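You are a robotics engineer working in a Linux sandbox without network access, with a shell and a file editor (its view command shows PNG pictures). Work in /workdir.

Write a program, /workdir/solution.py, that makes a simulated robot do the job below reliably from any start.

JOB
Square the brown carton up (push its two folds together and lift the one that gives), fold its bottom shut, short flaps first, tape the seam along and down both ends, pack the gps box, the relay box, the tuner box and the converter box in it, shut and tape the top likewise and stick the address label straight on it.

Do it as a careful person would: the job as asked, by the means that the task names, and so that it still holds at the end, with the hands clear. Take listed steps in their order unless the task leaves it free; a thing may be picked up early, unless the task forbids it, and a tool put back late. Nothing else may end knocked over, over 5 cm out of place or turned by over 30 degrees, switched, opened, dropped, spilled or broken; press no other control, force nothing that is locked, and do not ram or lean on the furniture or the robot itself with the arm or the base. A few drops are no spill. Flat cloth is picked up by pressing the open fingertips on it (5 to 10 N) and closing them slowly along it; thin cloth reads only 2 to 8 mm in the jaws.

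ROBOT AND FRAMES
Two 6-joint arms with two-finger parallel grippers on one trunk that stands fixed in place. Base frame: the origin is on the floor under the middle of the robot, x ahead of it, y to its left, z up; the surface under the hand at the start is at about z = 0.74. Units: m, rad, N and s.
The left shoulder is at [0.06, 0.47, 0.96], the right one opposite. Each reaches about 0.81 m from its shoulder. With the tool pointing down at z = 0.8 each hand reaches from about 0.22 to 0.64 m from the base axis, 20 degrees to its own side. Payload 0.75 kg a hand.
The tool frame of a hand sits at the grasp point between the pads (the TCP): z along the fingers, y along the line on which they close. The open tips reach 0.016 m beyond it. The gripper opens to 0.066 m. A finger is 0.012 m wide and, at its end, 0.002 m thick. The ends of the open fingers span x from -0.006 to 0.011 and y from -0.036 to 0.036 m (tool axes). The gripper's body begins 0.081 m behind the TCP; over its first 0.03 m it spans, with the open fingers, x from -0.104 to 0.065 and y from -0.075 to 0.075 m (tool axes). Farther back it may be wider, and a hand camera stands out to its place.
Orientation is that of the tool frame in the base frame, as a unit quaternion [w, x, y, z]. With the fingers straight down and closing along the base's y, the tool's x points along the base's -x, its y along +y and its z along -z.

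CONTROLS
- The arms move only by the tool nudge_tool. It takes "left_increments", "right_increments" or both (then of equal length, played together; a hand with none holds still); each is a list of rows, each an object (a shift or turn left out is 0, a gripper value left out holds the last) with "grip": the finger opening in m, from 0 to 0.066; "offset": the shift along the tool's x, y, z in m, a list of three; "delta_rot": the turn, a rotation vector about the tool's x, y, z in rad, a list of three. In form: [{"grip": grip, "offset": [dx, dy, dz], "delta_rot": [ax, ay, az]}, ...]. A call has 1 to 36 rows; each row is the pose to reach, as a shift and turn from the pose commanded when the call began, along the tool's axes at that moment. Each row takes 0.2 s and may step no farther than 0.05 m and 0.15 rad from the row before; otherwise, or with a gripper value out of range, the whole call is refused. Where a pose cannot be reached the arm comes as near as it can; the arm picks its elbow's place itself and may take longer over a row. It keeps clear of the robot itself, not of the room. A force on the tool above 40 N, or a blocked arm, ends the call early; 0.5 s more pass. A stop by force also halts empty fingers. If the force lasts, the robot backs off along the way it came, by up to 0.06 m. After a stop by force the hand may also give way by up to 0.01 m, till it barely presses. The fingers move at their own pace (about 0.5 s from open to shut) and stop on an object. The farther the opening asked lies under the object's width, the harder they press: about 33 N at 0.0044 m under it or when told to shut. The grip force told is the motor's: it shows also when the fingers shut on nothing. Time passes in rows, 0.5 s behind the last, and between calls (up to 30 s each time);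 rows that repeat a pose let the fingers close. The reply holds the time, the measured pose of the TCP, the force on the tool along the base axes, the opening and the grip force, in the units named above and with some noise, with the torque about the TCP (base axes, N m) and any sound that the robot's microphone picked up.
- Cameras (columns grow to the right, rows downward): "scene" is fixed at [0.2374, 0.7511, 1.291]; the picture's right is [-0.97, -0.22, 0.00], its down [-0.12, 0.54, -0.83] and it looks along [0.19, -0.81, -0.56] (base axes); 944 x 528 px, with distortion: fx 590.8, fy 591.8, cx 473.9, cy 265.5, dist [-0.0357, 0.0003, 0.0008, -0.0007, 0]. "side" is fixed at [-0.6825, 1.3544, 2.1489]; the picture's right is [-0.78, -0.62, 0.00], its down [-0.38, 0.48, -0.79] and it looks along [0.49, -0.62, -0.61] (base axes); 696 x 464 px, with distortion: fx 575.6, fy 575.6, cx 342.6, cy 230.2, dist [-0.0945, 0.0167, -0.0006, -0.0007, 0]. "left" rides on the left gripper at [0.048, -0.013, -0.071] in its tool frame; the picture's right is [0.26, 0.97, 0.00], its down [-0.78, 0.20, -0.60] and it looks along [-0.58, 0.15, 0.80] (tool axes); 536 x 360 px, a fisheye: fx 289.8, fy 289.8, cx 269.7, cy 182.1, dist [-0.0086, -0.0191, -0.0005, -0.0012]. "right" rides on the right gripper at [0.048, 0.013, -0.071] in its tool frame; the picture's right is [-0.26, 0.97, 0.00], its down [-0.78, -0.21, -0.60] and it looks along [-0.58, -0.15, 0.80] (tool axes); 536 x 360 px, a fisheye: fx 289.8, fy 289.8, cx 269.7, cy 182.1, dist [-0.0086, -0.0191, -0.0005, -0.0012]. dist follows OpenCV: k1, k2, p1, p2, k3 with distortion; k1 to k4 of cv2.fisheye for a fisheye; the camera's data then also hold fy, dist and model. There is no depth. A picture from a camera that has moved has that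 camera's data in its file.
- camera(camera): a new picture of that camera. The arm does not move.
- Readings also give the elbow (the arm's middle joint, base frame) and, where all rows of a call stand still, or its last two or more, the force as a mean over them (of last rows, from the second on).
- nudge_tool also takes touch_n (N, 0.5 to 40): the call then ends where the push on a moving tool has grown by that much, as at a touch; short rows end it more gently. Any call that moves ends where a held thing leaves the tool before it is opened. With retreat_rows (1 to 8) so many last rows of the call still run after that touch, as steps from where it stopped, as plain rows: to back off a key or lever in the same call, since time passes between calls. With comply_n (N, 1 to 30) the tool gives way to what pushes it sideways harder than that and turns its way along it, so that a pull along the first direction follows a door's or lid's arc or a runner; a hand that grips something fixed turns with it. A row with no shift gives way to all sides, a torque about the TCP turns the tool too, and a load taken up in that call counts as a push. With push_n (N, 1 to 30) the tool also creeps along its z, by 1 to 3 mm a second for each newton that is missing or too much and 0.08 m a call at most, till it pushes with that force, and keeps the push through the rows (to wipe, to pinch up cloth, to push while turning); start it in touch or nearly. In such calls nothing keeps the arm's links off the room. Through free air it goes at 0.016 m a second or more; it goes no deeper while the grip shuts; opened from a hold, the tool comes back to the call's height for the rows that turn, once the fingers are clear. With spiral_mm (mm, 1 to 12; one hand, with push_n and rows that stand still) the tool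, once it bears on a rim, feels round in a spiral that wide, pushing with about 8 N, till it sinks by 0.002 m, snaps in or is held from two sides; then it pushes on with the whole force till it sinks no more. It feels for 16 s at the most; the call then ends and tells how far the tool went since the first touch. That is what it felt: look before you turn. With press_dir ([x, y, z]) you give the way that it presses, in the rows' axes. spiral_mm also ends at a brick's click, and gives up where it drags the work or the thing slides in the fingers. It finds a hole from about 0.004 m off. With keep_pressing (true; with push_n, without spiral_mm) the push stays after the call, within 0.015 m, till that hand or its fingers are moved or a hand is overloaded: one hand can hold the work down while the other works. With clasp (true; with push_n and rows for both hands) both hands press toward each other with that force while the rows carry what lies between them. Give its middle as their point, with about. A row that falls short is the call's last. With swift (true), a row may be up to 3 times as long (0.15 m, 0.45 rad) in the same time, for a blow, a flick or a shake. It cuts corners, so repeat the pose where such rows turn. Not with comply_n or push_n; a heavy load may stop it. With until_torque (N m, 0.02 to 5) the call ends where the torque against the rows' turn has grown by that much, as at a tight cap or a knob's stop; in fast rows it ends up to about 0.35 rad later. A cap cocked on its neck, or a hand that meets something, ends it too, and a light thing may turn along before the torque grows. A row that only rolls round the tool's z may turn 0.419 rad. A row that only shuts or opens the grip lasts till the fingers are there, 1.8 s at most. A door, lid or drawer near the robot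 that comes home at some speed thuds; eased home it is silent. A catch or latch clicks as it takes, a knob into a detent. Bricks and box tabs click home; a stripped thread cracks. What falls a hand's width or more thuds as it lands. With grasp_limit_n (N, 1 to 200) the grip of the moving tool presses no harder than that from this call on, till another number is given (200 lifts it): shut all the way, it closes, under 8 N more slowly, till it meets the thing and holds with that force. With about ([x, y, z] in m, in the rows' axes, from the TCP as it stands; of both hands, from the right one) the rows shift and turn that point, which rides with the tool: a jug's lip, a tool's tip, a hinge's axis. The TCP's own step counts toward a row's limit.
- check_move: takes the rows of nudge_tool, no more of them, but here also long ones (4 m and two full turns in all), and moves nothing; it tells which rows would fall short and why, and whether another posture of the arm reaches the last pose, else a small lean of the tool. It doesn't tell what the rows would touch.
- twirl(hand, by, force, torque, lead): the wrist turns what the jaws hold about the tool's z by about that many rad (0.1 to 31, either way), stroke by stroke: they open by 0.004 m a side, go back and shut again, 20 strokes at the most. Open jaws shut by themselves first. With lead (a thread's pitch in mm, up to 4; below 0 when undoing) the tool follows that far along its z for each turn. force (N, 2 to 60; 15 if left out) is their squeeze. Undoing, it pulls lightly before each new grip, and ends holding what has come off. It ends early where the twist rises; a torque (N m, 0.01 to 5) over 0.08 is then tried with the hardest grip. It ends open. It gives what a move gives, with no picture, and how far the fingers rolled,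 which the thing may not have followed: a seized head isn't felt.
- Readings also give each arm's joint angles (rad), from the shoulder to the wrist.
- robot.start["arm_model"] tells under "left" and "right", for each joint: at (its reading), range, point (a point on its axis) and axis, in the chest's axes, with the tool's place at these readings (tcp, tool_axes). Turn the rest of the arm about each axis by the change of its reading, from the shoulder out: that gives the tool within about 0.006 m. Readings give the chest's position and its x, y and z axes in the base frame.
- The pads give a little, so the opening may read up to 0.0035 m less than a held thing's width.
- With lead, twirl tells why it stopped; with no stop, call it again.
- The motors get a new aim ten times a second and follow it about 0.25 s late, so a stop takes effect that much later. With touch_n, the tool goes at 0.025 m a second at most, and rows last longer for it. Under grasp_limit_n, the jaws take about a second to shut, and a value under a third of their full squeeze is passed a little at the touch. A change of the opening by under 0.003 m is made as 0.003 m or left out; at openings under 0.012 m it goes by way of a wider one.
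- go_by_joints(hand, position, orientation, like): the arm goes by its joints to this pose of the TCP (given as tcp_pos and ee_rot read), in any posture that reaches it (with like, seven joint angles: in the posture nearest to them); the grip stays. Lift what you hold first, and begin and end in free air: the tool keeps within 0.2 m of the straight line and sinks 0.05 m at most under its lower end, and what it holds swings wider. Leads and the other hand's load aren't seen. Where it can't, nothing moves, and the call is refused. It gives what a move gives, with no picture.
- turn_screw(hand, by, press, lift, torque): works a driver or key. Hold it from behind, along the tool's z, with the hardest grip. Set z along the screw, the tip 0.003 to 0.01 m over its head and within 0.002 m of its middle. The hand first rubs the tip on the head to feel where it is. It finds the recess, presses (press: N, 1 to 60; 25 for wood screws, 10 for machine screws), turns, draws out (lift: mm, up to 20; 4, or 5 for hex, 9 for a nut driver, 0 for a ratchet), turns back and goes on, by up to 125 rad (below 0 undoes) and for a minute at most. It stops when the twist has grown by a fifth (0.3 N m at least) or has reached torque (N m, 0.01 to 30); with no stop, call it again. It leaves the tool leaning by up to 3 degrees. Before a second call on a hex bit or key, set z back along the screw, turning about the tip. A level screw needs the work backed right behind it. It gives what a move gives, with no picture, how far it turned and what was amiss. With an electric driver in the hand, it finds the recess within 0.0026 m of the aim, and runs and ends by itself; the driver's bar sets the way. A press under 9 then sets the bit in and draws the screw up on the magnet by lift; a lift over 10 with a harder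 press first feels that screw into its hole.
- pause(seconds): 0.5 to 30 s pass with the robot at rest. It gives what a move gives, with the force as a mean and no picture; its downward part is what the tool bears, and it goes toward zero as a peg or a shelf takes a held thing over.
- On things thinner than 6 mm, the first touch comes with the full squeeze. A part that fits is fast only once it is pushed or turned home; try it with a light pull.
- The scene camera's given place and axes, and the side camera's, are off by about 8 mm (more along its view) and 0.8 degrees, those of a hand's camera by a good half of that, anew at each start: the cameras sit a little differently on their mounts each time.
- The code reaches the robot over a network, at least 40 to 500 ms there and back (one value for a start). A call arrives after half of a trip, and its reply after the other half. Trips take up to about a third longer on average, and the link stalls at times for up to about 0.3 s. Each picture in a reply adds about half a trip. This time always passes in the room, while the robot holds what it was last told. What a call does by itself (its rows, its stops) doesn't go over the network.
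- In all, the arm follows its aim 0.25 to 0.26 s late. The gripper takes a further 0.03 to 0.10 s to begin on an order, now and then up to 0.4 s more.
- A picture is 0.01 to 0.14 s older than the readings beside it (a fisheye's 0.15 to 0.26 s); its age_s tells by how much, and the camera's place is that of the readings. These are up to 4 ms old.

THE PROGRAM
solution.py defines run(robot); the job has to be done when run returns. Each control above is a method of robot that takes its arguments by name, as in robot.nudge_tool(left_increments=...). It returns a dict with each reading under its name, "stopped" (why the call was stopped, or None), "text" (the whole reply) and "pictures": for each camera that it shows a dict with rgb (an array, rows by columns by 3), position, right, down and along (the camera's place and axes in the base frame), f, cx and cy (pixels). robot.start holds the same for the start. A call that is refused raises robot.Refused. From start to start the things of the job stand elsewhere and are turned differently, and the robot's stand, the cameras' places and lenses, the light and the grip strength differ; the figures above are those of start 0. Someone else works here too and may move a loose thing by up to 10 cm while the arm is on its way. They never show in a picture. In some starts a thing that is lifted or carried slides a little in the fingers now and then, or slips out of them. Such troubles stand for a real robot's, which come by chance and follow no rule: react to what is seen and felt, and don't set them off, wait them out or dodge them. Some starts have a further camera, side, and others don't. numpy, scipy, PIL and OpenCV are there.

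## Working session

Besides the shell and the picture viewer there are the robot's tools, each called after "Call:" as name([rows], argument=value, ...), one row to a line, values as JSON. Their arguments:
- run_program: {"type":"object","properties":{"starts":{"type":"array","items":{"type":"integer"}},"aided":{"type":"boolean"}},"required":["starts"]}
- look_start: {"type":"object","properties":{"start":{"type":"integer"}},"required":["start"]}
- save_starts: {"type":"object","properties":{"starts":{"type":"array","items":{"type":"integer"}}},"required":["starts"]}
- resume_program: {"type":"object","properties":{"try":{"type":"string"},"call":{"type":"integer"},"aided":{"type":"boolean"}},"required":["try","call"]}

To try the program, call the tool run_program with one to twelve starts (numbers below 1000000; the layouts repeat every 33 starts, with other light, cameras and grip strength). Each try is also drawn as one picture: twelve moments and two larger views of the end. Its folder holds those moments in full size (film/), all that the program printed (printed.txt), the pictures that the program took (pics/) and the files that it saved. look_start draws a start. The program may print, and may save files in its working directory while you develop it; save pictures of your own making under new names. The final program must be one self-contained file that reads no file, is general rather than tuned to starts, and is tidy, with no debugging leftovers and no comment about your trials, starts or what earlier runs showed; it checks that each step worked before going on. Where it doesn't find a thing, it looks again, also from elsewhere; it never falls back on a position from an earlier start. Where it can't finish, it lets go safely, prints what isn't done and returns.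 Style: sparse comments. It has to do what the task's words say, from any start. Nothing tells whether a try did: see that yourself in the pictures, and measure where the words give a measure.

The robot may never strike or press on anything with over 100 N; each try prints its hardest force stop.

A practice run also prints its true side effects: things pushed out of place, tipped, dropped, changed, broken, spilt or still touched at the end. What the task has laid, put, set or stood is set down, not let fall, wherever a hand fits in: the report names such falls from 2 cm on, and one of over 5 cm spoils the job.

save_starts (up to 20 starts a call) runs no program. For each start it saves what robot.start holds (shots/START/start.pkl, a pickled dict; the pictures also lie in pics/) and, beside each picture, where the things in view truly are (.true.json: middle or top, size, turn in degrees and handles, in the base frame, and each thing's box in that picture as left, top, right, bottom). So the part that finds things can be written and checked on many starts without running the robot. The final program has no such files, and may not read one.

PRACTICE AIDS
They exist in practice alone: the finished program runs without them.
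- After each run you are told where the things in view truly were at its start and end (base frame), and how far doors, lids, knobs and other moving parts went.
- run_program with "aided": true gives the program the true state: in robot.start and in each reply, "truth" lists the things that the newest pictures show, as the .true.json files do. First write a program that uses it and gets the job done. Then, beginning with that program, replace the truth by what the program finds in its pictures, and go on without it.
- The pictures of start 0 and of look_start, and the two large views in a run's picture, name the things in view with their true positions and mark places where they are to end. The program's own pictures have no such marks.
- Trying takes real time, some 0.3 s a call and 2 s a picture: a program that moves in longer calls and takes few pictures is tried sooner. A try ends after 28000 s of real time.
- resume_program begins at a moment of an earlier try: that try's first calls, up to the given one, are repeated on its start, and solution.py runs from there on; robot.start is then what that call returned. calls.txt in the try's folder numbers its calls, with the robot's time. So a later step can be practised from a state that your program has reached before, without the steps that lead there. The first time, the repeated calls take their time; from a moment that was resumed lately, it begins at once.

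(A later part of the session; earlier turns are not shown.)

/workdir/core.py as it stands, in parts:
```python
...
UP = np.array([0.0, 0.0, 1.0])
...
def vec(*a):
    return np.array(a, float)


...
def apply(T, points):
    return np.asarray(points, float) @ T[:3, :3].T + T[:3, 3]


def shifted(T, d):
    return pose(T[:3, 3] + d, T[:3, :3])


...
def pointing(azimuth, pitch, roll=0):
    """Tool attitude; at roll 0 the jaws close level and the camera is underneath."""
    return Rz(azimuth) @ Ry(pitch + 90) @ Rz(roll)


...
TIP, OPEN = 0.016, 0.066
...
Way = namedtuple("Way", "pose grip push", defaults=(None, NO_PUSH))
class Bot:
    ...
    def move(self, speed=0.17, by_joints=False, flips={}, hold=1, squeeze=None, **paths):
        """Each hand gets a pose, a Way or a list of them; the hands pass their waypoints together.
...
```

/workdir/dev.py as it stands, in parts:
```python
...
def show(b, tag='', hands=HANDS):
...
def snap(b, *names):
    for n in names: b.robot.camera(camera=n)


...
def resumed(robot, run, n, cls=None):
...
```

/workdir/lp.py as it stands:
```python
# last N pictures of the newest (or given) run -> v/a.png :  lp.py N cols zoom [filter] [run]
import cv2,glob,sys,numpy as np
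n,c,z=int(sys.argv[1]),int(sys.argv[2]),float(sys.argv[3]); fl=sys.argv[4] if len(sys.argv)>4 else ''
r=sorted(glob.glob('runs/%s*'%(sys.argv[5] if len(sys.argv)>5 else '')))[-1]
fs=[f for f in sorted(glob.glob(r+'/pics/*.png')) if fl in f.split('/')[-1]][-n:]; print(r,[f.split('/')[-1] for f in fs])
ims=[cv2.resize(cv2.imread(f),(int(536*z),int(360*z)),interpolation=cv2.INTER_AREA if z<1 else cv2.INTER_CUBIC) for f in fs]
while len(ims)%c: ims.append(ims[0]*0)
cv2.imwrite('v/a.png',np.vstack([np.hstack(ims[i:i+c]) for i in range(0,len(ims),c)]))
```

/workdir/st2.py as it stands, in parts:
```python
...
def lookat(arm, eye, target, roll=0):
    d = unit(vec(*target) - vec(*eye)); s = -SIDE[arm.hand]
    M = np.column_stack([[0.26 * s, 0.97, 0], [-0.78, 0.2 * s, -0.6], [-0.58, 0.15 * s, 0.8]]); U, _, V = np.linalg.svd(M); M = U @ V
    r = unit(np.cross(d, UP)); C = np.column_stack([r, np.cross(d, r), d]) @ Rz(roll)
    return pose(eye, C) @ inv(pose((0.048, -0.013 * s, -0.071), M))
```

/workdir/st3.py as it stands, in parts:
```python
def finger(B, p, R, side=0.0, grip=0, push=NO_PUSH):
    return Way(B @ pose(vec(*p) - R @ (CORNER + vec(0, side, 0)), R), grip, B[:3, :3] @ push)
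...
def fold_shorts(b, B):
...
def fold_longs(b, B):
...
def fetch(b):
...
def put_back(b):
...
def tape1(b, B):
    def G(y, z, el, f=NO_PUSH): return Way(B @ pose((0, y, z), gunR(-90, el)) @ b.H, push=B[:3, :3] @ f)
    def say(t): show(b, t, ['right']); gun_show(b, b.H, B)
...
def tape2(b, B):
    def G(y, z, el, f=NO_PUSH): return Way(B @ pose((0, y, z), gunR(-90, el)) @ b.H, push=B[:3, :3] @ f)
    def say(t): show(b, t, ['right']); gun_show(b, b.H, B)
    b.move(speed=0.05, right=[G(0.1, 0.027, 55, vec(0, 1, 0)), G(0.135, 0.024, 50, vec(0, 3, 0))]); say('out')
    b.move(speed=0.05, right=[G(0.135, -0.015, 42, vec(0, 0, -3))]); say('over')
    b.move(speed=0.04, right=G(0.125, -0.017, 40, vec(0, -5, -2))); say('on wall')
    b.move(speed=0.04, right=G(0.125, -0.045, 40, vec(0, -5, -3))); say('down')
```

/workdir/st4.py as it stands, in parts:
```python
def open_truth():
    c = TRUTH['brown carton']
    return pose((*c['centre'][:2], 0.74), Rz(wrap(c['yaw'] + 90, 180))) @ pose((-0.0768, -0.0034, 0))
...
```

Call:
resume_program(try="094_start34", call=137, aided=true)

```text
start 34: the program ran to its end; ended at 393 s after 68 calls; force stops 0; side effects: none; picture: runs/097_start34/film.png
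truly, at the start (base frame, m): brown carton middle [0.462, 0.041, 0.742], turned -86.0 degrees; gps box middle [0.508, 0.296, 0.76], turned 106.0 degrees; brown carton inside top [0.418, 0.038, 0.818], turned -86.0 degrees; relay box middle [0.475, 0.381, 0.757], turned 106.0 degrees; tuner box middle [0.39, 0.26, 0.756], turned 106.0 degrees; converter box middle [0.358, 0.347, 0.762], turned 106.0 degrees; address label middle [0.334, -0.519, 0.815], turned -104.0 degrees; brown carton back bottom flap middle [0.385, -0.115, 0.751], turned to 0.0 degrees (shut 90.0, open 0.0); brown carton front bottom flap middle [0.373, 0.034, 0.742], turned to 0.0 degrees (shut 90.0, open 0.0); brown carton left bottom flap middle [0.375, 0.07, 0.748], turned to 0.0 degrees (shut 90.0, open 0.0); brown carton right bottom flap middle [0.392, -0.15, 0.744], turned to -0.0 degrees (shut 90.0, open 0.0); black order tray middle [0.43, 0.321, 0.747], turned 106.0 degrees; brown carton back wall middle [0.474, -0.108, 0.751], turned to 178.0 degrees (shut 90.0, open 0.0); brown carton left wall middle [0.459, 0.076, 0.748], turned to 2.0 degrees (shut 90.0, open 0.0); brown carton left top flap middle [0.544, 0.083, 0.748], turned to 0.0 degrees (shut 90.0, open 0.0); brown carton back top flap middle [0.562, -0.101, 0.751], turned to 0.0 degrees (shut 90.0, open 0.0)
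truly, at the end (base frame, m): brown carton middle [0.462, -0.019, 0.792], turned -56.0 degrees; gps box middle [0.429, -0.044, 0.76], turned -146.0 degrees; brown carton inside top [0.398, -0.061, 0.748], turned -56.0 degrees; relay box middle [0.388, 0.0, 0.76], turned 127.0 degrees; tuner box middle [0.445, -0.1, 0.759], turned 126.0 degrees; converter box middle [0.426, -0.046, 0.794], turned 125.0 degrees; address label middle [0.334, -0.519, 0.815], turned -104.0 degrees; brown carton right top flap middle [0.461, -0.157, 0.877], turned to -0.0 degrees (shut 90.0, open 0.0); brown carton left top flap middle [0.337, 0.029, 0.877], turned to -0.1 degrees (shut 90.0, open 0.0); brown carton back top flap middle [0.338, -0.108, 0.881], turned to 1.2 degrees (shut 90.0, open 0.0); brown carton front top flap middle [0.462, -0.018, 0.881], turned to -0.9 degrees (shut 90.0, open 0.0); brown carton right wall middle [0.461, -0.157, 0.792], turned to 87.4 degrees (shut 90.0, open 0.0); brown carton left wall middle [0.337, 0.029, 0.792], turned to 87.4 degrees (shut 90.0, open 0.0); brown carton back wall middle [0.337, -0.109, 0.792], turned to 92.6 degrees (shut 90.0, open 0.0); brown carton right bottom flap middle [0.439, -0.126, 0.746], turned to 89.8 degrees (shut 90.0, open 0.0); brown carton left bottom flap middle [0.36, -0.001, 0.746], turned to 89.8 degrees (shut 90.0, open 0.0)
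truly, parts that move: brown carton back bottom flap turns from 90 (shut) to 0 (open) degrees: 0 at the start, 0 to 90.2 on the way, 90.1 at the end; brown carton front bottom flap turns from 90 (shut) to 0 (open) degrees: 0 at the start, 0 to 90.2 on the way, 90.2 at the end; brown carton left bottom flap turns from 90 (shut) to 0 (open) degrees: 0 at the start, 0 to 89.9 on the way, 89.8 at the end; brown carton right bottom flap turns from 90 (shut) to 0 (open) degrees: -0 at the start, -0 to 89.9 on the way, 89.8 at the end; brown carton back wall turns from 90 (shut) to 0 (open) degrees: 178 at the start, 92.6 to 178 on the way, 92.6 at the end; brown carton left wall turns from 90 (shut) to 0 (open) degrees: 2 at the start, 2 to 87.4 on the way, 87.4 at the end; brown carton left top flap turns from 90 (shut) to 0 (open) degrees: 0 at the start, -1.2 to 1.7 on the way, -0.1 at the end; brown carton back top flap turns from 90 (shut) to 0 (open) degrees: 0 at the start, 0 to 1.2 on the way, 1.2 at the end
gps w 51.0 29.2
low [148 t293] l-4,-1,-7 F-1,1,6 | kbf=90 ktf=1 fbf=90 ftf=1 lw=87 rbf=90 460,-15,792 y-96 t90
   tcp [ 0.042  -0.0022  0.0515] [0.417, -0.014, 0.768]
   at [36.  2. 20.] 174.0 0
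relay w 51.3 29.0
low [163 t320] l-4,0,-6 F1,-2,6 | ftf=-0
   tcp [0.0421 0.0514 0.0597] [0.414, 0.044, 0.782]
   at [26. 60. 20.] 87.0 0
tuner w 34.8 26.0
low [178 t346] l-4,-1,-9 F-1,1,5 | ftf=-1 ltf=-1
   tcp [ 0.042  -0.0511  0.0609] [0.394, -0.066, 0.786]
   at [ 17. -54.  19.] 86.0 0
converter w 45.3 29.1
low [193 t372] l-2,-2,0 F1,-2,1 |
   tcp [ 0.0394 -0.0019  0.0808] [0.416, -0.014, 0.797]
   at [32.  1. 54.] 85.0 0
packed [196 t377] l-2,-1,0 F0,-1,-2 r2,2,-2 F0,0,-1 |
pinched [201 t385] l-1,-1,1 F0,-1,4 r0,2,2 F0,0,2 | lbf=90 ltf=-0 rtf=-1 460,-15,792 y-97 t90
carried [202 t388] l-2,-2,2 F-2,4,-2 r0,2,4 F-4,-3,-2 | rtf=0 462,-18,808 y-57 t90
down [203 t389] l-1,-2,0 F0,1,1 r0,1,2 F-1,-1,5 | 462,-19,792 y-57 t90
stands [205 t393] l-1,-1,0 F1,-2,-2 r-1,3,2 F2,1,-1 | 462,-19,792 y-56 t90
```

```bash
cd /workdir
cat >> st3.py <<'EOF'
    b.move(speed=0.04, right=G(0.125, -0.067, 42, vec(0, -5, -2))); say('low')
    b.move(speed=0.04, hold=2, right=G(0.125, -0.067, 54, vec(0, -5, -1))); say('cut')
    b.move(speed=0.08, right=[G(0.15, -0.06, 50), G(0.16, 0.05, 55)], left=finger(B, (0.056, 0.06, 0.003), pointing(-135, 35), push=-UP * 8)); say('off')
    b.move(right=[G(0.05, 0.07, 70), G(-0.14, 0.07, 90)], left=[finger(B, (0.056, 0.06, 0.003), pointing(-135, 35)), finger(B, (0.07, 0.09, 0.06), pointing(-135, 35))]); show(b, 'clear')
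EOF
cat > e7.py <<'EOF'
@safe
def run(robot):
    b = resumed(robot, '097', 205)
    B = shifted(open_truth(), UP * 0.1025)
    fold_shorts(b, B)
    B = shifted(open_truth(), UP * 0.1025)
    fold_longs(b, B)
    B = shifted(open_truth(), UP * 0.1025)
    fetch(b); tape1(b, B); tape2(b, B); put_back(b)
EOF
./mk st1.py st2.py st3.py st4.py e7.py; python3 dry.py 097 205 | cut -c1-150 | grep -v '\[[0-9]* t'
```

```text
left moment 12.0@99 |q4|min 0.00@70 q3max 1.59@73 q5max 1.97@96
right moment 13.0@14 |q4|min 0.55@45 q3max 2.99@115 q5max 2.28@23
```

Call:
resume_program(try="097_start34", call=205, aided=true)

```text
start 34: the program ran to its end; ended at 529 s after 49 calls; force stops 0; side effects: none; picture: runs/098_start34/film.png
truly, at the start (base frame, m): brown carton middle [0.462, 0.041, 0.742], turned -86.0 degrees; gps box middle [0.508, 0.296, 0.76], turned 106.0 degrees; brown carton inside top [0.418, 0.038, 0.818], turned -86.0 degrees; relay box middle [0.475, 0.381, 0.757], turned 106.0 degrees; tuner box middle [0.39, 0.26, 0.756], turned 106.0 degrees; converter box middle [0.358, 0.347, 0.762], turned 106.0 degrees; address label middle [0.334, -0.519, 0.815], turned -104.0 degrees; brown carton back bottom flap middle [0.385, -0.115, 0.751], turned to 0.0 degrees (shut 90.0, open 0.0); brown carton front bottom flap middle [0.373, 0.034, 0.742], turned to 0.0 degrees (shut 90.0, open 0.0); brown carton left bottom flap middle [0.375, 0.07, 0.748], turned to 0.0 degrees (shut 90.0, open 0.0); brown carton right bottom flap middle [0.392, -0.15, 0.744], turned to -0.0 degrees (shut 90.0, open 0.0); black order tray middle [0.43, 0.321, 0.747], turned 106.0 degrees; brown carton back wall middle [0.474, -0.108, 0.751], turned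 to 178.0 degrees (shut 90.0, open 0.0); brown carton left wall middle [0.459, 0.076, 0.748], turned to 2.0 degrees (shut 90.0, open 0.0); brown carton left top flap middle [0.544, 0.083, 0.748], turned to 0.0 degrees (shut 90.0, open 0.0); brown carton back top flap middle [0.562, -0.101, 0.751], turned to 0.0 degrees (shut 90.0, open 0.0)
truly, at the end (base frame, m): brown carton middle [0.473, -0.006, 0.792], turned -55.0 degrees; gps box middle [0.441, -0.031, 0.759], turned -145.0 degrees; relay box middle [0.399, 0.012, 0.76], turned 128.0 degrees; tuner box middle [0.458, -0.087, 0.759], turned 127.0 degrees; converter box middle [0.438, -0.033, 0.793], turned 126.0 degrees; address label middle [0.334, -0.519, 0.815], turned -104.0 degrees; brown carton left top flap middle [0.371, 0.009, 0.839], turned to 90.2 degrees (shut 90.0, open 0.0); brown carton front top flap middle [0.442, -0.027, 0.843], turned to 90.3 degrees (shut 90.0, open 0.0); brown carton left wall middle [0.348, 0.04, 0.792], turned to 87.5 degrees (shut 90.0, open 0.0); brown carton back top flap middle [0.382, -0.077, 0.843], turned to 90.2 degrees (shut 90.0, open 0.0); brown carton right top flap middle [0.452, -0.113, 0.839], turned to 90.1 degrees (shut 90.0, open 0.0); brown carton front bottom flap middle [0.442, -0.027, 0.742], turned to 90.0 degrees (shut 90.0, open 0.0); brown carton back wall middle [0.35, -0.098, 0.792], turned to 92.5 degrees (shut 90.0, open 0.0); red tape gun middle [0.424, -0.3, 0.769], turned -4.0 degrees; brown carton back bottom flap middle [0.382, -0.077, 0.742], turned to 90.0 degrees (shut 90.0, open 0.0); brown carton right bottom flap middle [0.452, -0.113, 0.745], turned to 89.7 degrees (shut 90.0, open 0.0)
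truly, parts that move: brown carton back bottom flap turns from 90 (shut) to 0 (open) degrees: 0 at the start, 0 to 90.2 on the way, 90 at the end; brown carton front bottom flap turns from 90 (shut) to 0 (open) degrees: 0 at the start, 0 to 90.2 on the way, 90 at the end; brown carton left bottom flap turns from 90 (shut) to 0 (open) degrees: 0 at the start, 0 to 89.9 on the way, 89.7 at the end; brown carton right bottom flap turns from 90 (shut) to 0 (open) degrees: -0 at the start, -0 to 89.9 on the way, 89.7 at the end; brown carton back wall turns from 90 (shut) to 0 (open) degrees: 178 at the start, 92.5 to 178 on the way, 92.5 at the end; brown carton left wall turns from 90 (shut) to 0 (open) degrees: 2 at the start, 2 to 87.5 on the way, 87.5 at the end; brown carton left top flap turns from 90 (shut) to 0 (open) degrees: 0 at the start, -1.2 to 149.2 on the way, 90.2 at the end; brown carton back top flap turns from 90 (shut) to 0 (open) degrees: 0 at the start, -1.1 to 90.3 on the way, 90.2 at the end
 l3,0,0 F-2,2,14 r-3,2,2 F1,1,11 | ktf=90 ftf=90 473,-6,792 y-55 t90
open [219 t435] l4,0,1 F-1,0,10 r-3,2,2 F0,1,13 |
both [220 t437] l2,-1,2 F-1,2,18 r-3,2,2 F0,0,13 |
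off [221 t440] l2,-1,1 F-1,2,17 r-4,3,-2 F0,0,-4 |
gripped [228 t455] l1,0,1 F-1,1,18 r-1,2,0 F-2,0,5 |
gun up [230 t462] l1,0,1 F-1,1,17 r-1,1,2 F1,-1,-7 |
   roller [ 495. -358.  857.] el 90 off [  1.   0. -12.] [-1.  3.  0.] w21.9 [0.09, 0.03, 0.11]
at wall [231 t465] l1,0,1 F-1,0,18 r0,0,0 F-4,0,-3 |
   roller [  -3. -140.  -50.] el 130 off [-1. -2.  3.] [ 0. -1. -1.] w21.9 [-0.17, 0.04, -0.06]
EXTRA rip
on wall [232 t466] r1,-1,3 F7,-3,-7 |
   roller [   5. -126.  -59.] el 128 off [ 3. 11. -6.] [-0.  2.  3.] w22.2 [-0.65, -0.38, 0.14]
EXTRA snap, rip
up wall [233 t468] r1,-4,-1 F7,-2,-8 |
   roller [   8. -125.  -21.] el 127 off [ 3. 15. -7.] [-0.  2.  4.] w22.5 [-0.51, -0.51, 0.11]
EXTRA rip
on top [234 t474] r1,0,0 F4,2,2 |
   roller [  7. -87.  15.] el 101 off [ 1. -1. -8.] [-1.  3. -0.] w21.6 [0.35, 0.17, 0.0]
EXTRA rip, rip
along [235 t477] r-1,2,1 F-1,0,7 |
   roller [-2.  2. 14.] el 91 off [-0. -3.  2.] [ 0. -0. -1.] w21.6 [0.33, 0.41, -0.02]
left up [237 t480] l0,0,2 F0,1,-3 r-2,1,1 F-1,0,6 | fbf=90
held [239 t486] l2,0,1 F-3,2,15 r-2,1,1 F-1,-2,6 |
EXTRA rip, rip, rip
end [240 t492] r-3,3,4 F0,-5,2 |
   roller [-9. 87. 15.] el 53 off [-1.  6.  8.] [ 0. -2.  2.] w21.9 [-0.32, -0.2, 0.05]
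out [241 t494] r16,-6,-2 F0,-8,-4 |
   roller [-14. 158.  22.] el 53 off [-1.  2.  8.] [ 0. -1.  1.] w21.6 [0.2, 0.12, 0.16]
over [242 t496] r0,1,8 F-1,-5,-3 |
   roller [-12. 140. -25.] el 44 off [-2.  1.  9.] [ 0. -2.  0.] w21.6 [0.28, 0.13, -0.06]
on wall [243 t498] r-4,3,8 F-2,4,-3 |
   roller [ -8. 126. -29.] el 42 off [-2. -7.  7.] [ 0. -1. -2.] w22.2 [0.67, 0.43, -0.01]
down [244 t499] r-7,5,11 F-2,1,-2 |
   roller [-10. 126. -61.] el 43 off [ -3. -11.   8.] [ 0. -1. -3.] w22.2 [0.54, 0.56, 0.0]
low [245 t501] r-5,3,5 F-3,5,-2 |
   roller [ -9. 126. -75.] el 44 off [ -4. -11.   8.] [ 0. -1. -3.] w22.2 [0.52, 0.43, 0.03]
cut [246 t503] r9,-4,1 F-3,10,-4 |
   roller [ -7. 136. -70.] el 55 off [ -3. -12.   3.] [-0.  0. -3.] w22.5 [0.5, 0.29, 0.0]
EXTRA snap
off [247 t506] r1,-1,3 F-1,0,-8 |
   roller [ -6. 171.  42.] el 58 off [ -2. -12.   4.] [ 0. -0. -3.] w22.5 [0.21, 0.0, -0.09]
clear [248 t511] l1,1,0 F5,-4,-2 r0,1,2 F-1,-1,-6 |
above [249 t514] r0,0,0 F-4,-1,-2 |
touch [250 t516] r0,-1,-1 F-4,0,-1 |
lying [251 t521] r1,-1,0 F1,1,-2 |
free [254 t528] l2,0,-2 F2,-1,-1 r1,-1,-6 F1,0,1 |
```

```bash
cd /workdir && head -16 runs/098_start34/printed.txt | cut -c1-140
```

```text
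by [207 t399] l-1,-1,-2 F2,-4,-1 r0,2,2 F-5,-2,0 | ktf=1 ftf=-1 lbf=90 lw=87 rbf=90 462,-19,792 y-56 t90
shorts in [208 t404] l-2,-4,1 F2,-3,5 r6,-2,4 F-5,8,2 | ktf=-1 ltf=149 rtf=148 461,-17,792 y-58 t90
shorts off [210 t420] l-1,-2,0 F4,-4,-3 r0,2,3 F1,-1,-2 | ltf=90 lw=88 rtf=90 461,-16,792 y-58 t90
beside [214 t426] l-1,-1,0 F-2,4,0 r0,1,3 F-4,-2,0 |
22 [215 t427] l3,3,-8 F-5,3,16 r-3,0,-6 F7,3,7 | ktf=12 ftf=14
50 [216 t428] l-15,-8,-1 F1,2,10 r-6,-1,-20 F0,-1,14 | kbf=90 ktf=54 ftf=32 461,-17,792 y-57 t90
90 [217 t430] l3,0,0 F-2,2,14 r-3,2,2 F1,1,11 | ktf=90 ftf=90 473,-6,792 y-55 t90
open [219 t435] l4,0,1 F-1,0,10 r-3,2,2 F0,1,13 |
both [220 t437] l2,-1,2 F-1,2,18 r-3,2,2 F0,0,13 |
off [221 t440] l2,-1,1 F-1,2,17 r-4,3,-2 F0,0,-4 |
gripped [228 t455] l1,0,1 F-1,1,18 r-1,2,0 F-2,0,5 |
gun up [230 t462] l1,0,1 F-1,1,17 r-1,1,2 F1,-1,-7 |
   roller [ 495. -358.  857.] el 90 off [  1.   0. -12.] [-1.  3.  0.] w21.9 [0.09, 0.03, 0.11]
at wall [231 t465] l1,0,1 F-1,0,18 r0,0,0 F-4,0,-3 |
   roller [  -3. -140.  -50.] el 130 off [-1. -2.  3.] [ 0. -1. -1.] w21.9 [-0.17, 0.04, -0.06]
EXTRA rip
```

View /workdir/runs/098_start34/film.png

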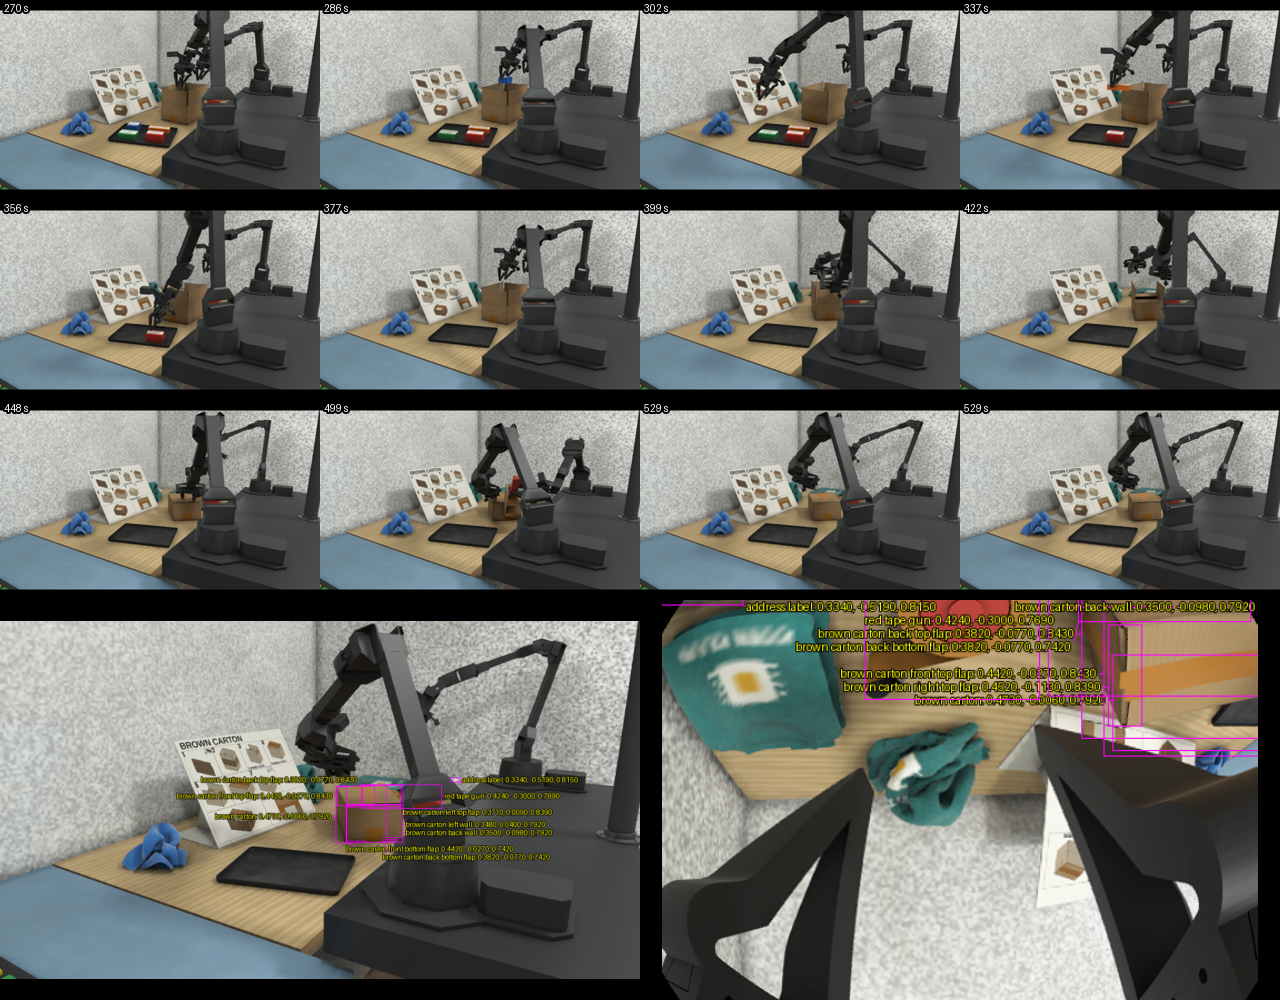

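```bash
cd /workdir && cat > e7.py <<'EOF'
def inspect(b, B):
    eye = {h: apply(B, (-0.03, s * 0.27, 0.08)) for h, s in (('left', 1), ('right', -1))}
    b.move(left=Way(shifted(b.left.goal, vec(-0.03, 0.06, 0.06)), OPEN))
    b.move(by_joints=True, **{h: Way(lookat(b.arm[h], eye[h], apply(B, (0, s * 0.11, 0.0))), OPEN) for h, s in (('left', 1), ('right', -1))})
    snap(b, 'left', 'right')
@safe
def run(robot):
    b = resumed(robot, '098', 254)
    inspect(b, shifted(open_truth(), UP * 0.1025))
EOF
./mk st1.py st2.py st3.py st4.py e7.py; python3 dry.py 098 254 | cut -c1-150 | grep -v '\[[0-9]* t'
```

```text
left moment 10.4@0 |q4|min 0.99@0 q3max 2.05@0 q5max 2.84@1
right moment 13.2@1 |q4|min 0.70@1 q3max 1.56@1 q5max 0.64@1
```

Call:
resume_program(try="098_start34", call=254)

```text
start 34: the program ran to its end; ended at 538 s after 4 calls; force stops 0; side effects: none; picture: runs/099_start34/film.png
truly, at the start (base frame, m): brown carton middle [0.462, 0.041, 0.742], turned -86.0 degrees; gps box middle [0.508, 0.296, 0.76], turned 106.0 degrees; brown carton inside top [0.418, 0.038, 0.818], turned -86.0 degrees; relay box middle [0.475, 0.381, 0.757], turned 106.0 degrees; tuner box middle [0.39, 0.26, 0.756], turned 106.0 degrees; converter box middle [0.358, 0.347, 0.762], turned 106.0 degrees; address label middle [0.334, -0.519, 0.815], turned -104.0 degrees; brown carton back bottom flap middle [0.385, -0.115, 0.751], turned to 0.0 degrees (shut 90.0, open 0.0); brown carton front bottom flap middle [0.373, 0.034, 0.742], turned to 0.0 degrees (shut 90.0, open 0.0); brown carton left bottom flap middle [0.375, 0.07, 0.748], turned to 0.0 degrees (shut 90.0, open 0.0); brown carton right bottom flap middle [0.392, -0.15, 0.744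], turned to -0.0 degrees (shut 90.0, open 0.0); black order tray middle [0.43, 0.321, 0.747], turned 106.0 degrees; brown carton back wall middle [0.474, -0.108, 0.751], turned to 178.0 degrees (shut 90.0, open 0.0); brown carton left wall middle [0.459, 0.076, 0.748], turned to 2.0 degrees (shut 90.0, open 0.0); brown carton left top flap middle [0.544, 0.083, 0.748], turned to 0.0 degrees (shut 90.0, open 0.0); brown carton back top flap middle [0.562, -0.101, 0.751], turned to 0.0 degrees (shut 90.0, open 0.0)
truly, at the end (base frame, m): brown carton middle [0.473, -0.006, 0.792], turned -55.0 degrees; gps box middle [0.441, -0.031, 0.759], turned -145.0 degrees; brown carton inside top [0.41, -0.049, 0.748], turned -55.0 degrees; relay box middle [0.399, 0.012, 0.76], turned 128.0 degrees; tuner box middle [0.458, -0.087, 0.759], turned 127.0 degrees; converter box middle [0.438, -0.033, 0.793], turned 126.0 degrees; address label middle [0.334, -0.519, 0.815], turned -104.0 degrees; brown carton right wall middle [0.475, -0.144, 0.792], turned to 87.5 degrees (shut 90.0, open 0.0); brown carton left wall middle [0.348, 0.04, 0.792], turned to 87.5 degrees (shut 90.0, open 0.0); brown carton left top flap middle [0.371, 0.009, 0.839], turned to 90.3 degrees (shut 90.0, open 0.0); brown carton right top flap middle [0.452, -0.113, 0.839], turned to 90.1 degrees (shut 90.0, open 0.0); red tape gun middle [0.423, -0.298, 0.769], turned -4.0 degrees; brown carton right bottom flap middle [0.452, -0.113, 0.745], turned to 89.7 degrees (shut 90.0, open 0.0); brown carton left bottom flap middle [0.371, 0.009, 0.745], turned to 89.7 degrees (shut 90.0, open 0.0); brown carton back top flap middle [0.382, -0.077, 0.843], turned to 90.2 degrees (shut 90.0, open 0.0);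 brown carton front top flap middle [0.442, -0.027, 0.843], turned to 90.3 degrees (shut 90.0, open 0.0)
truly, parts that move: brown carton back bottom flap turns from 90 (shut) to 0 (open) degrees: 0 at the start, 0 to 90 on the way, 90 at the end; brown carton front bottom flap turns from 90 (shut) to 0 (open) degrees: 0 at the start, 0 to 90 on the way, 90 at the end; brown carton left bottom flap turns from 90 (shut) to 0 (open) degrees: 0 at the start, 0 to 89.8 on the way, 89.7 at the end; brown carton right bottom flap turns from 90 (shut) to 0 (open) degrees: -0 at the start, -0 to 89.8 on the way, 89.7 at the end; brown carton back wall turns from 90 (shut) to 0 (open) degrees: 178 at the start, 92.5 to 178 on the way, 92.5 at the end; brown carton left wall turns from 90 (shut) to 0 (open) degrees: 2 at the start, 2 to 87.5 on the way, 87.5 at the end; brown carton left top flap turns from 90 (shut) to 0 (open) degrees: 0 at the start, -0.1 to 149.2 on the way, 90.3 at the end; brown carton back top flap turns from 90 (shut) to 0 (open) degrees: 0 at the start, -1.1 to 90.3 on the way, 90.2 at the end
EXTRA row 30 (row 30: the arm would meet the robot's body; short by 0.009 m and 0.052 rad)
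['410,run', '653,run', '648,inspect', '292,move', '266,play'] <run_path>.Failed: left hand out of reach, approached as far as the arm can
```

```bash
cd /workdir && python3 lp.py 2 2 1.5
```

```text
runs/099_start34 []Traceback (most recent call last):
  File "/workdir/lp.py", line 8, in <module>
    cv2.imwrite('v/a.png',np.vstack([np.hstack(ims[i:i+c]) for i in range(0,len(ims),c)]))
                          ~~~~~~~~~^^^^^^^^^^^^^^^^^^^^^^^^^^^^^^^^^^^^^^^^^^^^^^^^^^^^^^
    return _nx.concatenate(arrs, 0, dtype=dtype, casting=casting)
           ~~~~~~~~~~~~~~~^^^^^^^^^^^^^^^^^^^^^^^^^^^^^^^^^^^^^^^
ValueError: need at least one array to concatenate
```

View /workdir/v/a.png

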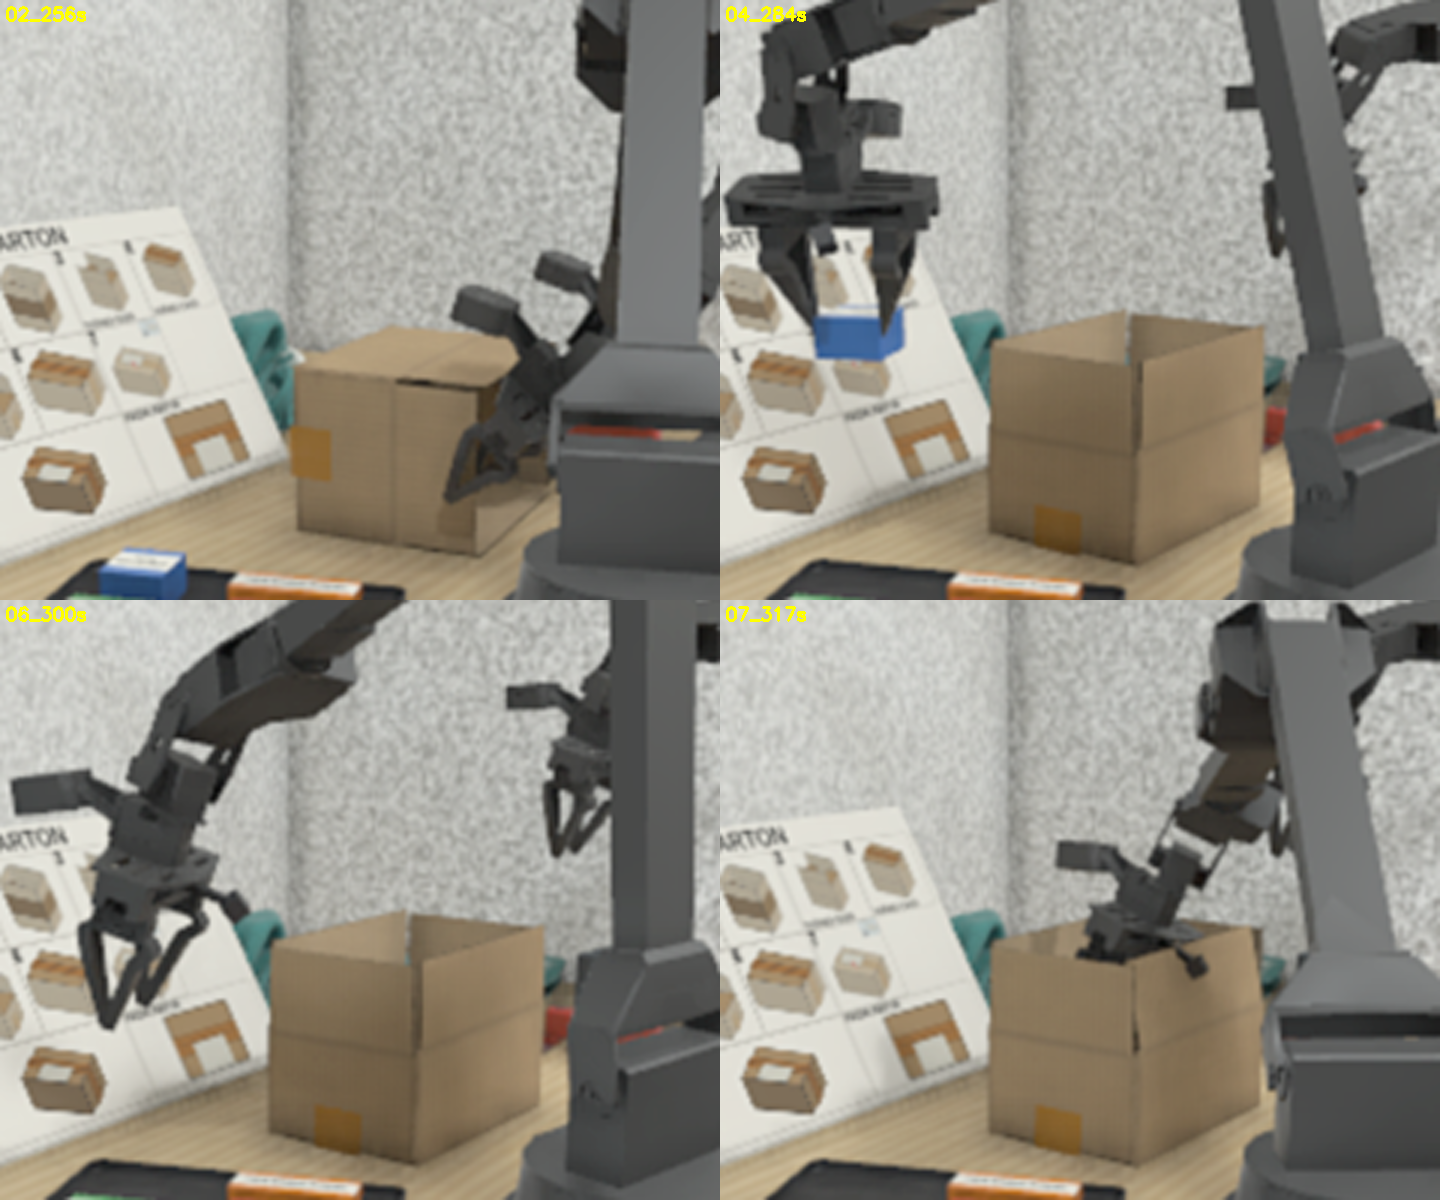

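```bash
cd /workdir && sed -i "s/apply(B, (-0.03, s \* 0.27, 0.08))/apply(B, (0.06 * s, s * 0.25, 0.1))/" e7.py && ./mk st1.py st2.py st3.py st4.py e7.py; python3 dry.py 098 254 | cut -c1-150 | grep -v '\[[0-9]* t'; cp e7.py insp.py
```

```text
left moment 10.4@0 |q4|min 0.99@0 q3max 2.05@0 q5max 3.01@1
right moment 11.9@1 |q4|min 0.70@1 q3max 1.56@1 q5max 0.46@1
```

Call:
resume_program(try="098_start34", call=254)

```text
start 34: the program ran to its end; ended at 536 s after 4 calls; force stops 0; side effects: pc gun is still touched; picture: runs/100_start34/film.png
truly, at the start (base frame, m): brown carton middle [0.462, 0.041, 0.742], turned -86.0 degrees; gps box middle [0.508, 0.296, 0.76], turned 106.0 degrees; brown carton inside top [0.418, 0.038, 0.818], turned -86.0 degrees; relay box middle [0.475, 0.381, 0.757], turned 106.0 degrees; tuner box middle [0.39, 0.26, 0.756], turned 106.0 degrees; converter box middle [0.358, 0.347, 0.762], turned 106.0 degrees; address label middle [0.334, -0.519, 0.815], turned -104.0 degrees; brown carton back bottom flap middle [0.385, -0.115, 0.751], turned to 0.0 degrees (shut 90.0, open 0.0); brown carton front bottom flap middle [0.373, 0.034, 0.742], turned to 0.0 degrees (shut 90.0, open 0.0); brown carton left bottom flap middle [0.375, 0.07, 0.748], turned to 0.0 degrees (shut 90.0, open 0.0); brown carton right bottom flap middle [0.392, -0.15, 0.744], turned to -0.0 degrees (shut 90.0, open 0.0); black order tray middle [0.43, 0.321, 0.747], turned 106.0 degrees; brown carton back wall middle [0.474, -0.108, 0.751], turned to 178.0 degrees (shut 90.0, open 0.0); brown carton left wall middle [0.459, 0.076, 0.748], turned to 2.0 degrees (shut 90.0, open 0.0); brown carton left top flap middle [0.544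, 0.083, 0.748], turned to 0.0 degrees (shut 90.0, open 0.0); brown carton back top flap middle [0.562, -0.101, 0.751], turned to 0.0 degrees (shut 90.0, open 0.0)
truly, at the end (base frame, m): brown carton middle [0.473, -0.006, 0.792], turned -55.0 degrees; address label middle [0.334, -0.519, 0.815], turned -104.0 degrees; brown carton left top flap middle [0.371, 0.009, 0.839], turned to 90.3 degrees (shut 90.0, open 0.0); brown carton left wall middle [0.348, 0.04, 0.792], turned to 87.5 degrees (shut 90.0, open 0.0); brown carton right top flap middle [0.452, -0.113, 0.839], turned to 90.1 degrees (shut 90.0, open 0.0); brown carton right wall middle [0.475, -0.144, 0.792], turned to 87.5 degrees (shut 90.0, open 0.0); red tape gun middle [0.43, -0.292, 0.784], turned -5.0 degrees; brown carton front top flap middle [0.442, -0.027, 0.843], turned to 90.3 degrees (shut 90.0, open 0.0); brown carton back top flap middle [0.382, -0.077, 0.843], turned to 90.2 degrees (shut 90.0, open 0.0); brown carton back wall middle [0.35, -0.098, 0.792], turned to 92.5 degrees (shut 90.0, open 0.0); brown carton back bottom flap middle [0.382, -0.077, 0.742], turned to 90.0 degrees (shut 90.0, open 0.0); black order tray middle [0.43, 0.321, 0.747], turned 106.0 degrees; teal t-shirt middle [0.779, -0.283, 0.775], its own corners (two of the hem, then the upper outer ends) [[0.86, -0.288, 0.742], [0.784, -0.306, 0.741], [0.763, -0.185, 0.741], [0.84, -0.356, 0.743]], the middle of its top edge [0.687, -0.231, 0.742], 17% lying open; folded teal t-shirt middle [0.593, -0.511, 0.771], turned -89.0 degrees; folded teal t-shirt middle [0.601, -0.506, 0.75], turned -91.0 degrees; label feeder middle [0.36, -0.526, 0.777], turned -104.0 degrees
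truly, parts that move: brown carton back bottom flap turns from 90 (shut) to 0 (open) degrees: 0 at the start, 0 to 90 on the way, 90 at the end; brown carton front bottom flap turns from 90 (shut) to 0 (open) degrees: 0 at the start, 0 to 90 on the way, 90 at the end; brown carton left bottom flap turns from 90 (shut) to 0 (open) degrees: 0 at the start, 0 to 89.7 on the way, 89.7 at the end; brown carton right bottom flap turns from 90 (shut) to 0 (open) degrees: -0 at the start, -0 to -0 on the way, -0 at the end; brown carton back wall turns from 90 (shut) to 0 (open) degrees: 178 at the start, 92.5 to 178 on the way, 92.5 at the end; brown carton left wall turns from 90 (shut) to 0 (open) degrees: 2 at the start, 2 to 87.5 on the way, 87.5 at the end; brown carton left top flap turns from 90 (shut) to 0 (open) degrees: 0 at the start, 0 to 90.3 on the way, 90.3 at the end; brown carton back top flap turns from 90 (shut) to 0 (open) degrees: 0 at the start, 0 to 90.2 on the way, 90.2 at the end
```

```bash
cd /workdir && python3 lp.py 2 2 1.4
```

```text
runs/100_start34 ['312_left.png', '313_right.png']
```

View /workdir/v/a.png

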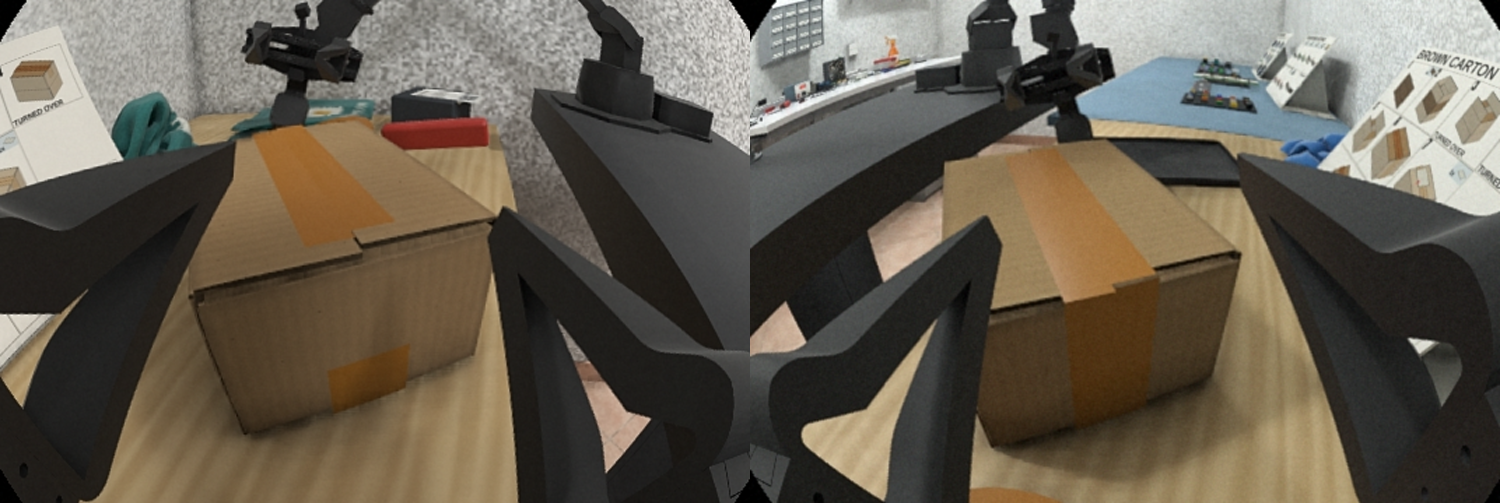

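```bash
cd /workdir && sed -n '/at wall/,$p' runs/084_start34/printed.txt | cut -c1-110; echo ---; cut -c1-110 runs/085_start34/printed.txt
```

```text
at wall [91 t154] l1,0,1 F0,0,17 r0,0,-1 F0,0,-3 |
   roller [  -2. -138.  -52.] el 130 off [ 3. -1.  2.] [ 0. -0. -0.] w21.9 [-0.19, -0.03, 0.01]
on wall [92 t155] r1,-1,3 F7,-4,-7 |
   roller [   2. -126.  -56.] el 129 off [ 0.  7. -4.] [-0.  1.  2.] w21.9 [-0.52, -0.45, 0.04]
EXTRA rip
up wall [93 t157] r0,-2,-2 F3,-3,-7 |
   roller [   8. -126.  -17.] el 128 off [ 1. 13. -7.] [-0.  2.  4.] w22.5 [-0.49, -0.44, 0.01]
EXTRA rip
on top [94 t163] r0,0,2 F4,2,3 |
   roller [  8. -86.  15.] el 101 off [-1. -3. -8.] [-1.  3. -0.] w21.6 [0.27, 0.17, 0.01]
EXTRA rip, rip
along [95 t166] r-3,3,2 F-2,-3,5 |
   roller [-1.  0. 14.] el 91 off [-1. -5.  2.] [-0.  0. -1.] w21.6 [0.34, 0.29, 0.0]
left up [97 t169] l0,2,0 F0,0,-3 r-3,2,2 F-1,-1,5 |
held [99 t175] l1,0,1 F-3,2,16 r-3,2,3 F0,-2,5 | ktf=4
EXTRA rip, rip, rip
end [100 t180] r-2,2,4 F0,-5,3 |
   roller [-8. 90. 15.] el 53 off [-2.  4.  8.] [ 0. -2.  1.] w21.6 [-0.33, -0.3, 0.12]
out [101 t183] r16,-6,1 F0,-6,-4 |
   roller [-16. 160.  20.] el 53 off [-3.  1.  8.] [ 0. -2.  1.] w21.6 [0.23, 0.22, 0.11]
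over [102 t185] r-1,0,9 F-1,-6,-4 |
   roller [ -8. 144. -27.] el 44 off [-3. -1.  5.] [ 0. -1.  0.] w21.6 [0.26, 0.25, 0.09]
EXTRA rip
on wall [103 t186] r-8,2,11 F-1,9,-5 |
   roller [ -5. 124. -30.] el 41 off [-4. -7.  6.] [ 0. -1. -2.] w22.2 [0.61, 0.48, 0.0]
down [104 t188] r-8,4,9 F-1,2,-2 |
   roller [ -6. 127. -59.] el 43 off [ -5. -11.   7.] [ 0. -1. -3.] w22.2 [0.63, 0.48, 0.04]
---
EXTRA snap
50 [105 t190] r-7,2,12 F0,9,-6 | kbf=90 ktf=4 fbf=90 lbf=91 lw=87 rbf=90 355,-86,866 y-54 t90
   roller [ -8. 128. -59.] el 52 off [ -4. -11.   7.] [ 0. -1. -3.] w22.2 [0.6, 0.3, -0.13]
57 [106 t191] r-3,1,8 F1,9,-4 |
   roller [ -8. 132. -53.] el 58 off [ -5. -11.   8.] [ 0. -1. -3.] w22.2 [0.38, 0.25, -0.07]
off [107 t192] r1,1,1 F0,-6,-4 |
   roller [-10. 151. -48.] el 59 off [ -4. -11.   9.] [ 0. -2. -3.] w22.2 [0.17, 0.08, 0.12]
off [108 t194] r1,0,2 F0,-7,-4 |
   roller [ -7. 166. -43.] el 60 off [-4. -9.  6.] [ 0. -1. -2.] w22.2 [0.2, 0.08, 0.14]
up [109 t202] l0,1,1 F-1,1,15 r-1,1,0 F-4,-2,-5 |
off [110 t206] l0,3,-2 F2,-4,0 r-1,1,-1 F-3,-1,-5 | ftf=2 353,-88,866 y-54 t90
seen [113 t208] l-2,1,-3 F-3,3,1 r-1,1,0 F-3,-1,-5 |
seen [115 t210] l-2,1,-3 F-2,3,-1 r0,2,1 F-4,-2,-4 |
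```

```bash
cd /workdir && python3 - <<'EOF'
s=open('st3.py').read()
a=s.index("    b.move(speed=0.05, right=[G(0.1, 0.027")
e=s.index("    b.move(speed=0.04, right=G(0.125, -0.067, 42")
s=s[:a]+'''    b.move(speed=0.03, right=[G(0.112, 0.0145, 45, vec(0, 1, -6))]); say('edge')
    b.move(speed=0.03, right=[G(0.122, 0.011, 42, vec(0, -3, -4))]); say('corner')
    b.move(speed=0.03, right=[G(0.125, 0.0, 40, vec(0, -5, -2))]); say('round')
    b.move(speed=0.04, right=G(0.125, -0.03, 40, vec(0, -5, -2))); say('down')
'''+s[e:]
s=s.replace("-0.067","-0.06")
open('st3.py','w').write(s)
open('e7.py','w').write('''@safe
def run(robot):
    b = resumed(robot, '098', 240)
    B = shifted(open_truth(), UP * 0.1025)
    tape2(b, B)
    b.move(left=Way(shifted(b.left.goal, vec(-0.03, 0.06, 0.06)), OPEN))
    b.move(by_joints=True, left=lookat(b.left, apply(B, (0.06, 0.25, 0.1)), apply(B, (0, 0.11, 0.0))))
    snap(b, 'left')
''')
EOF
./mk st1.py st2.py st3.py st4.py e7.py; python3 dry.py 098 240 | cut -c1-150 | grep -v '\[[0-9]* t'
```

```text
left moment 12.0@15 |q4|min 0.88@11 q3max 2.05@19 q5max 3.01@21
right moment 13.2@11 |q4|min 0.46@15 q3max 1.38@11 q5max 2.01@4
```

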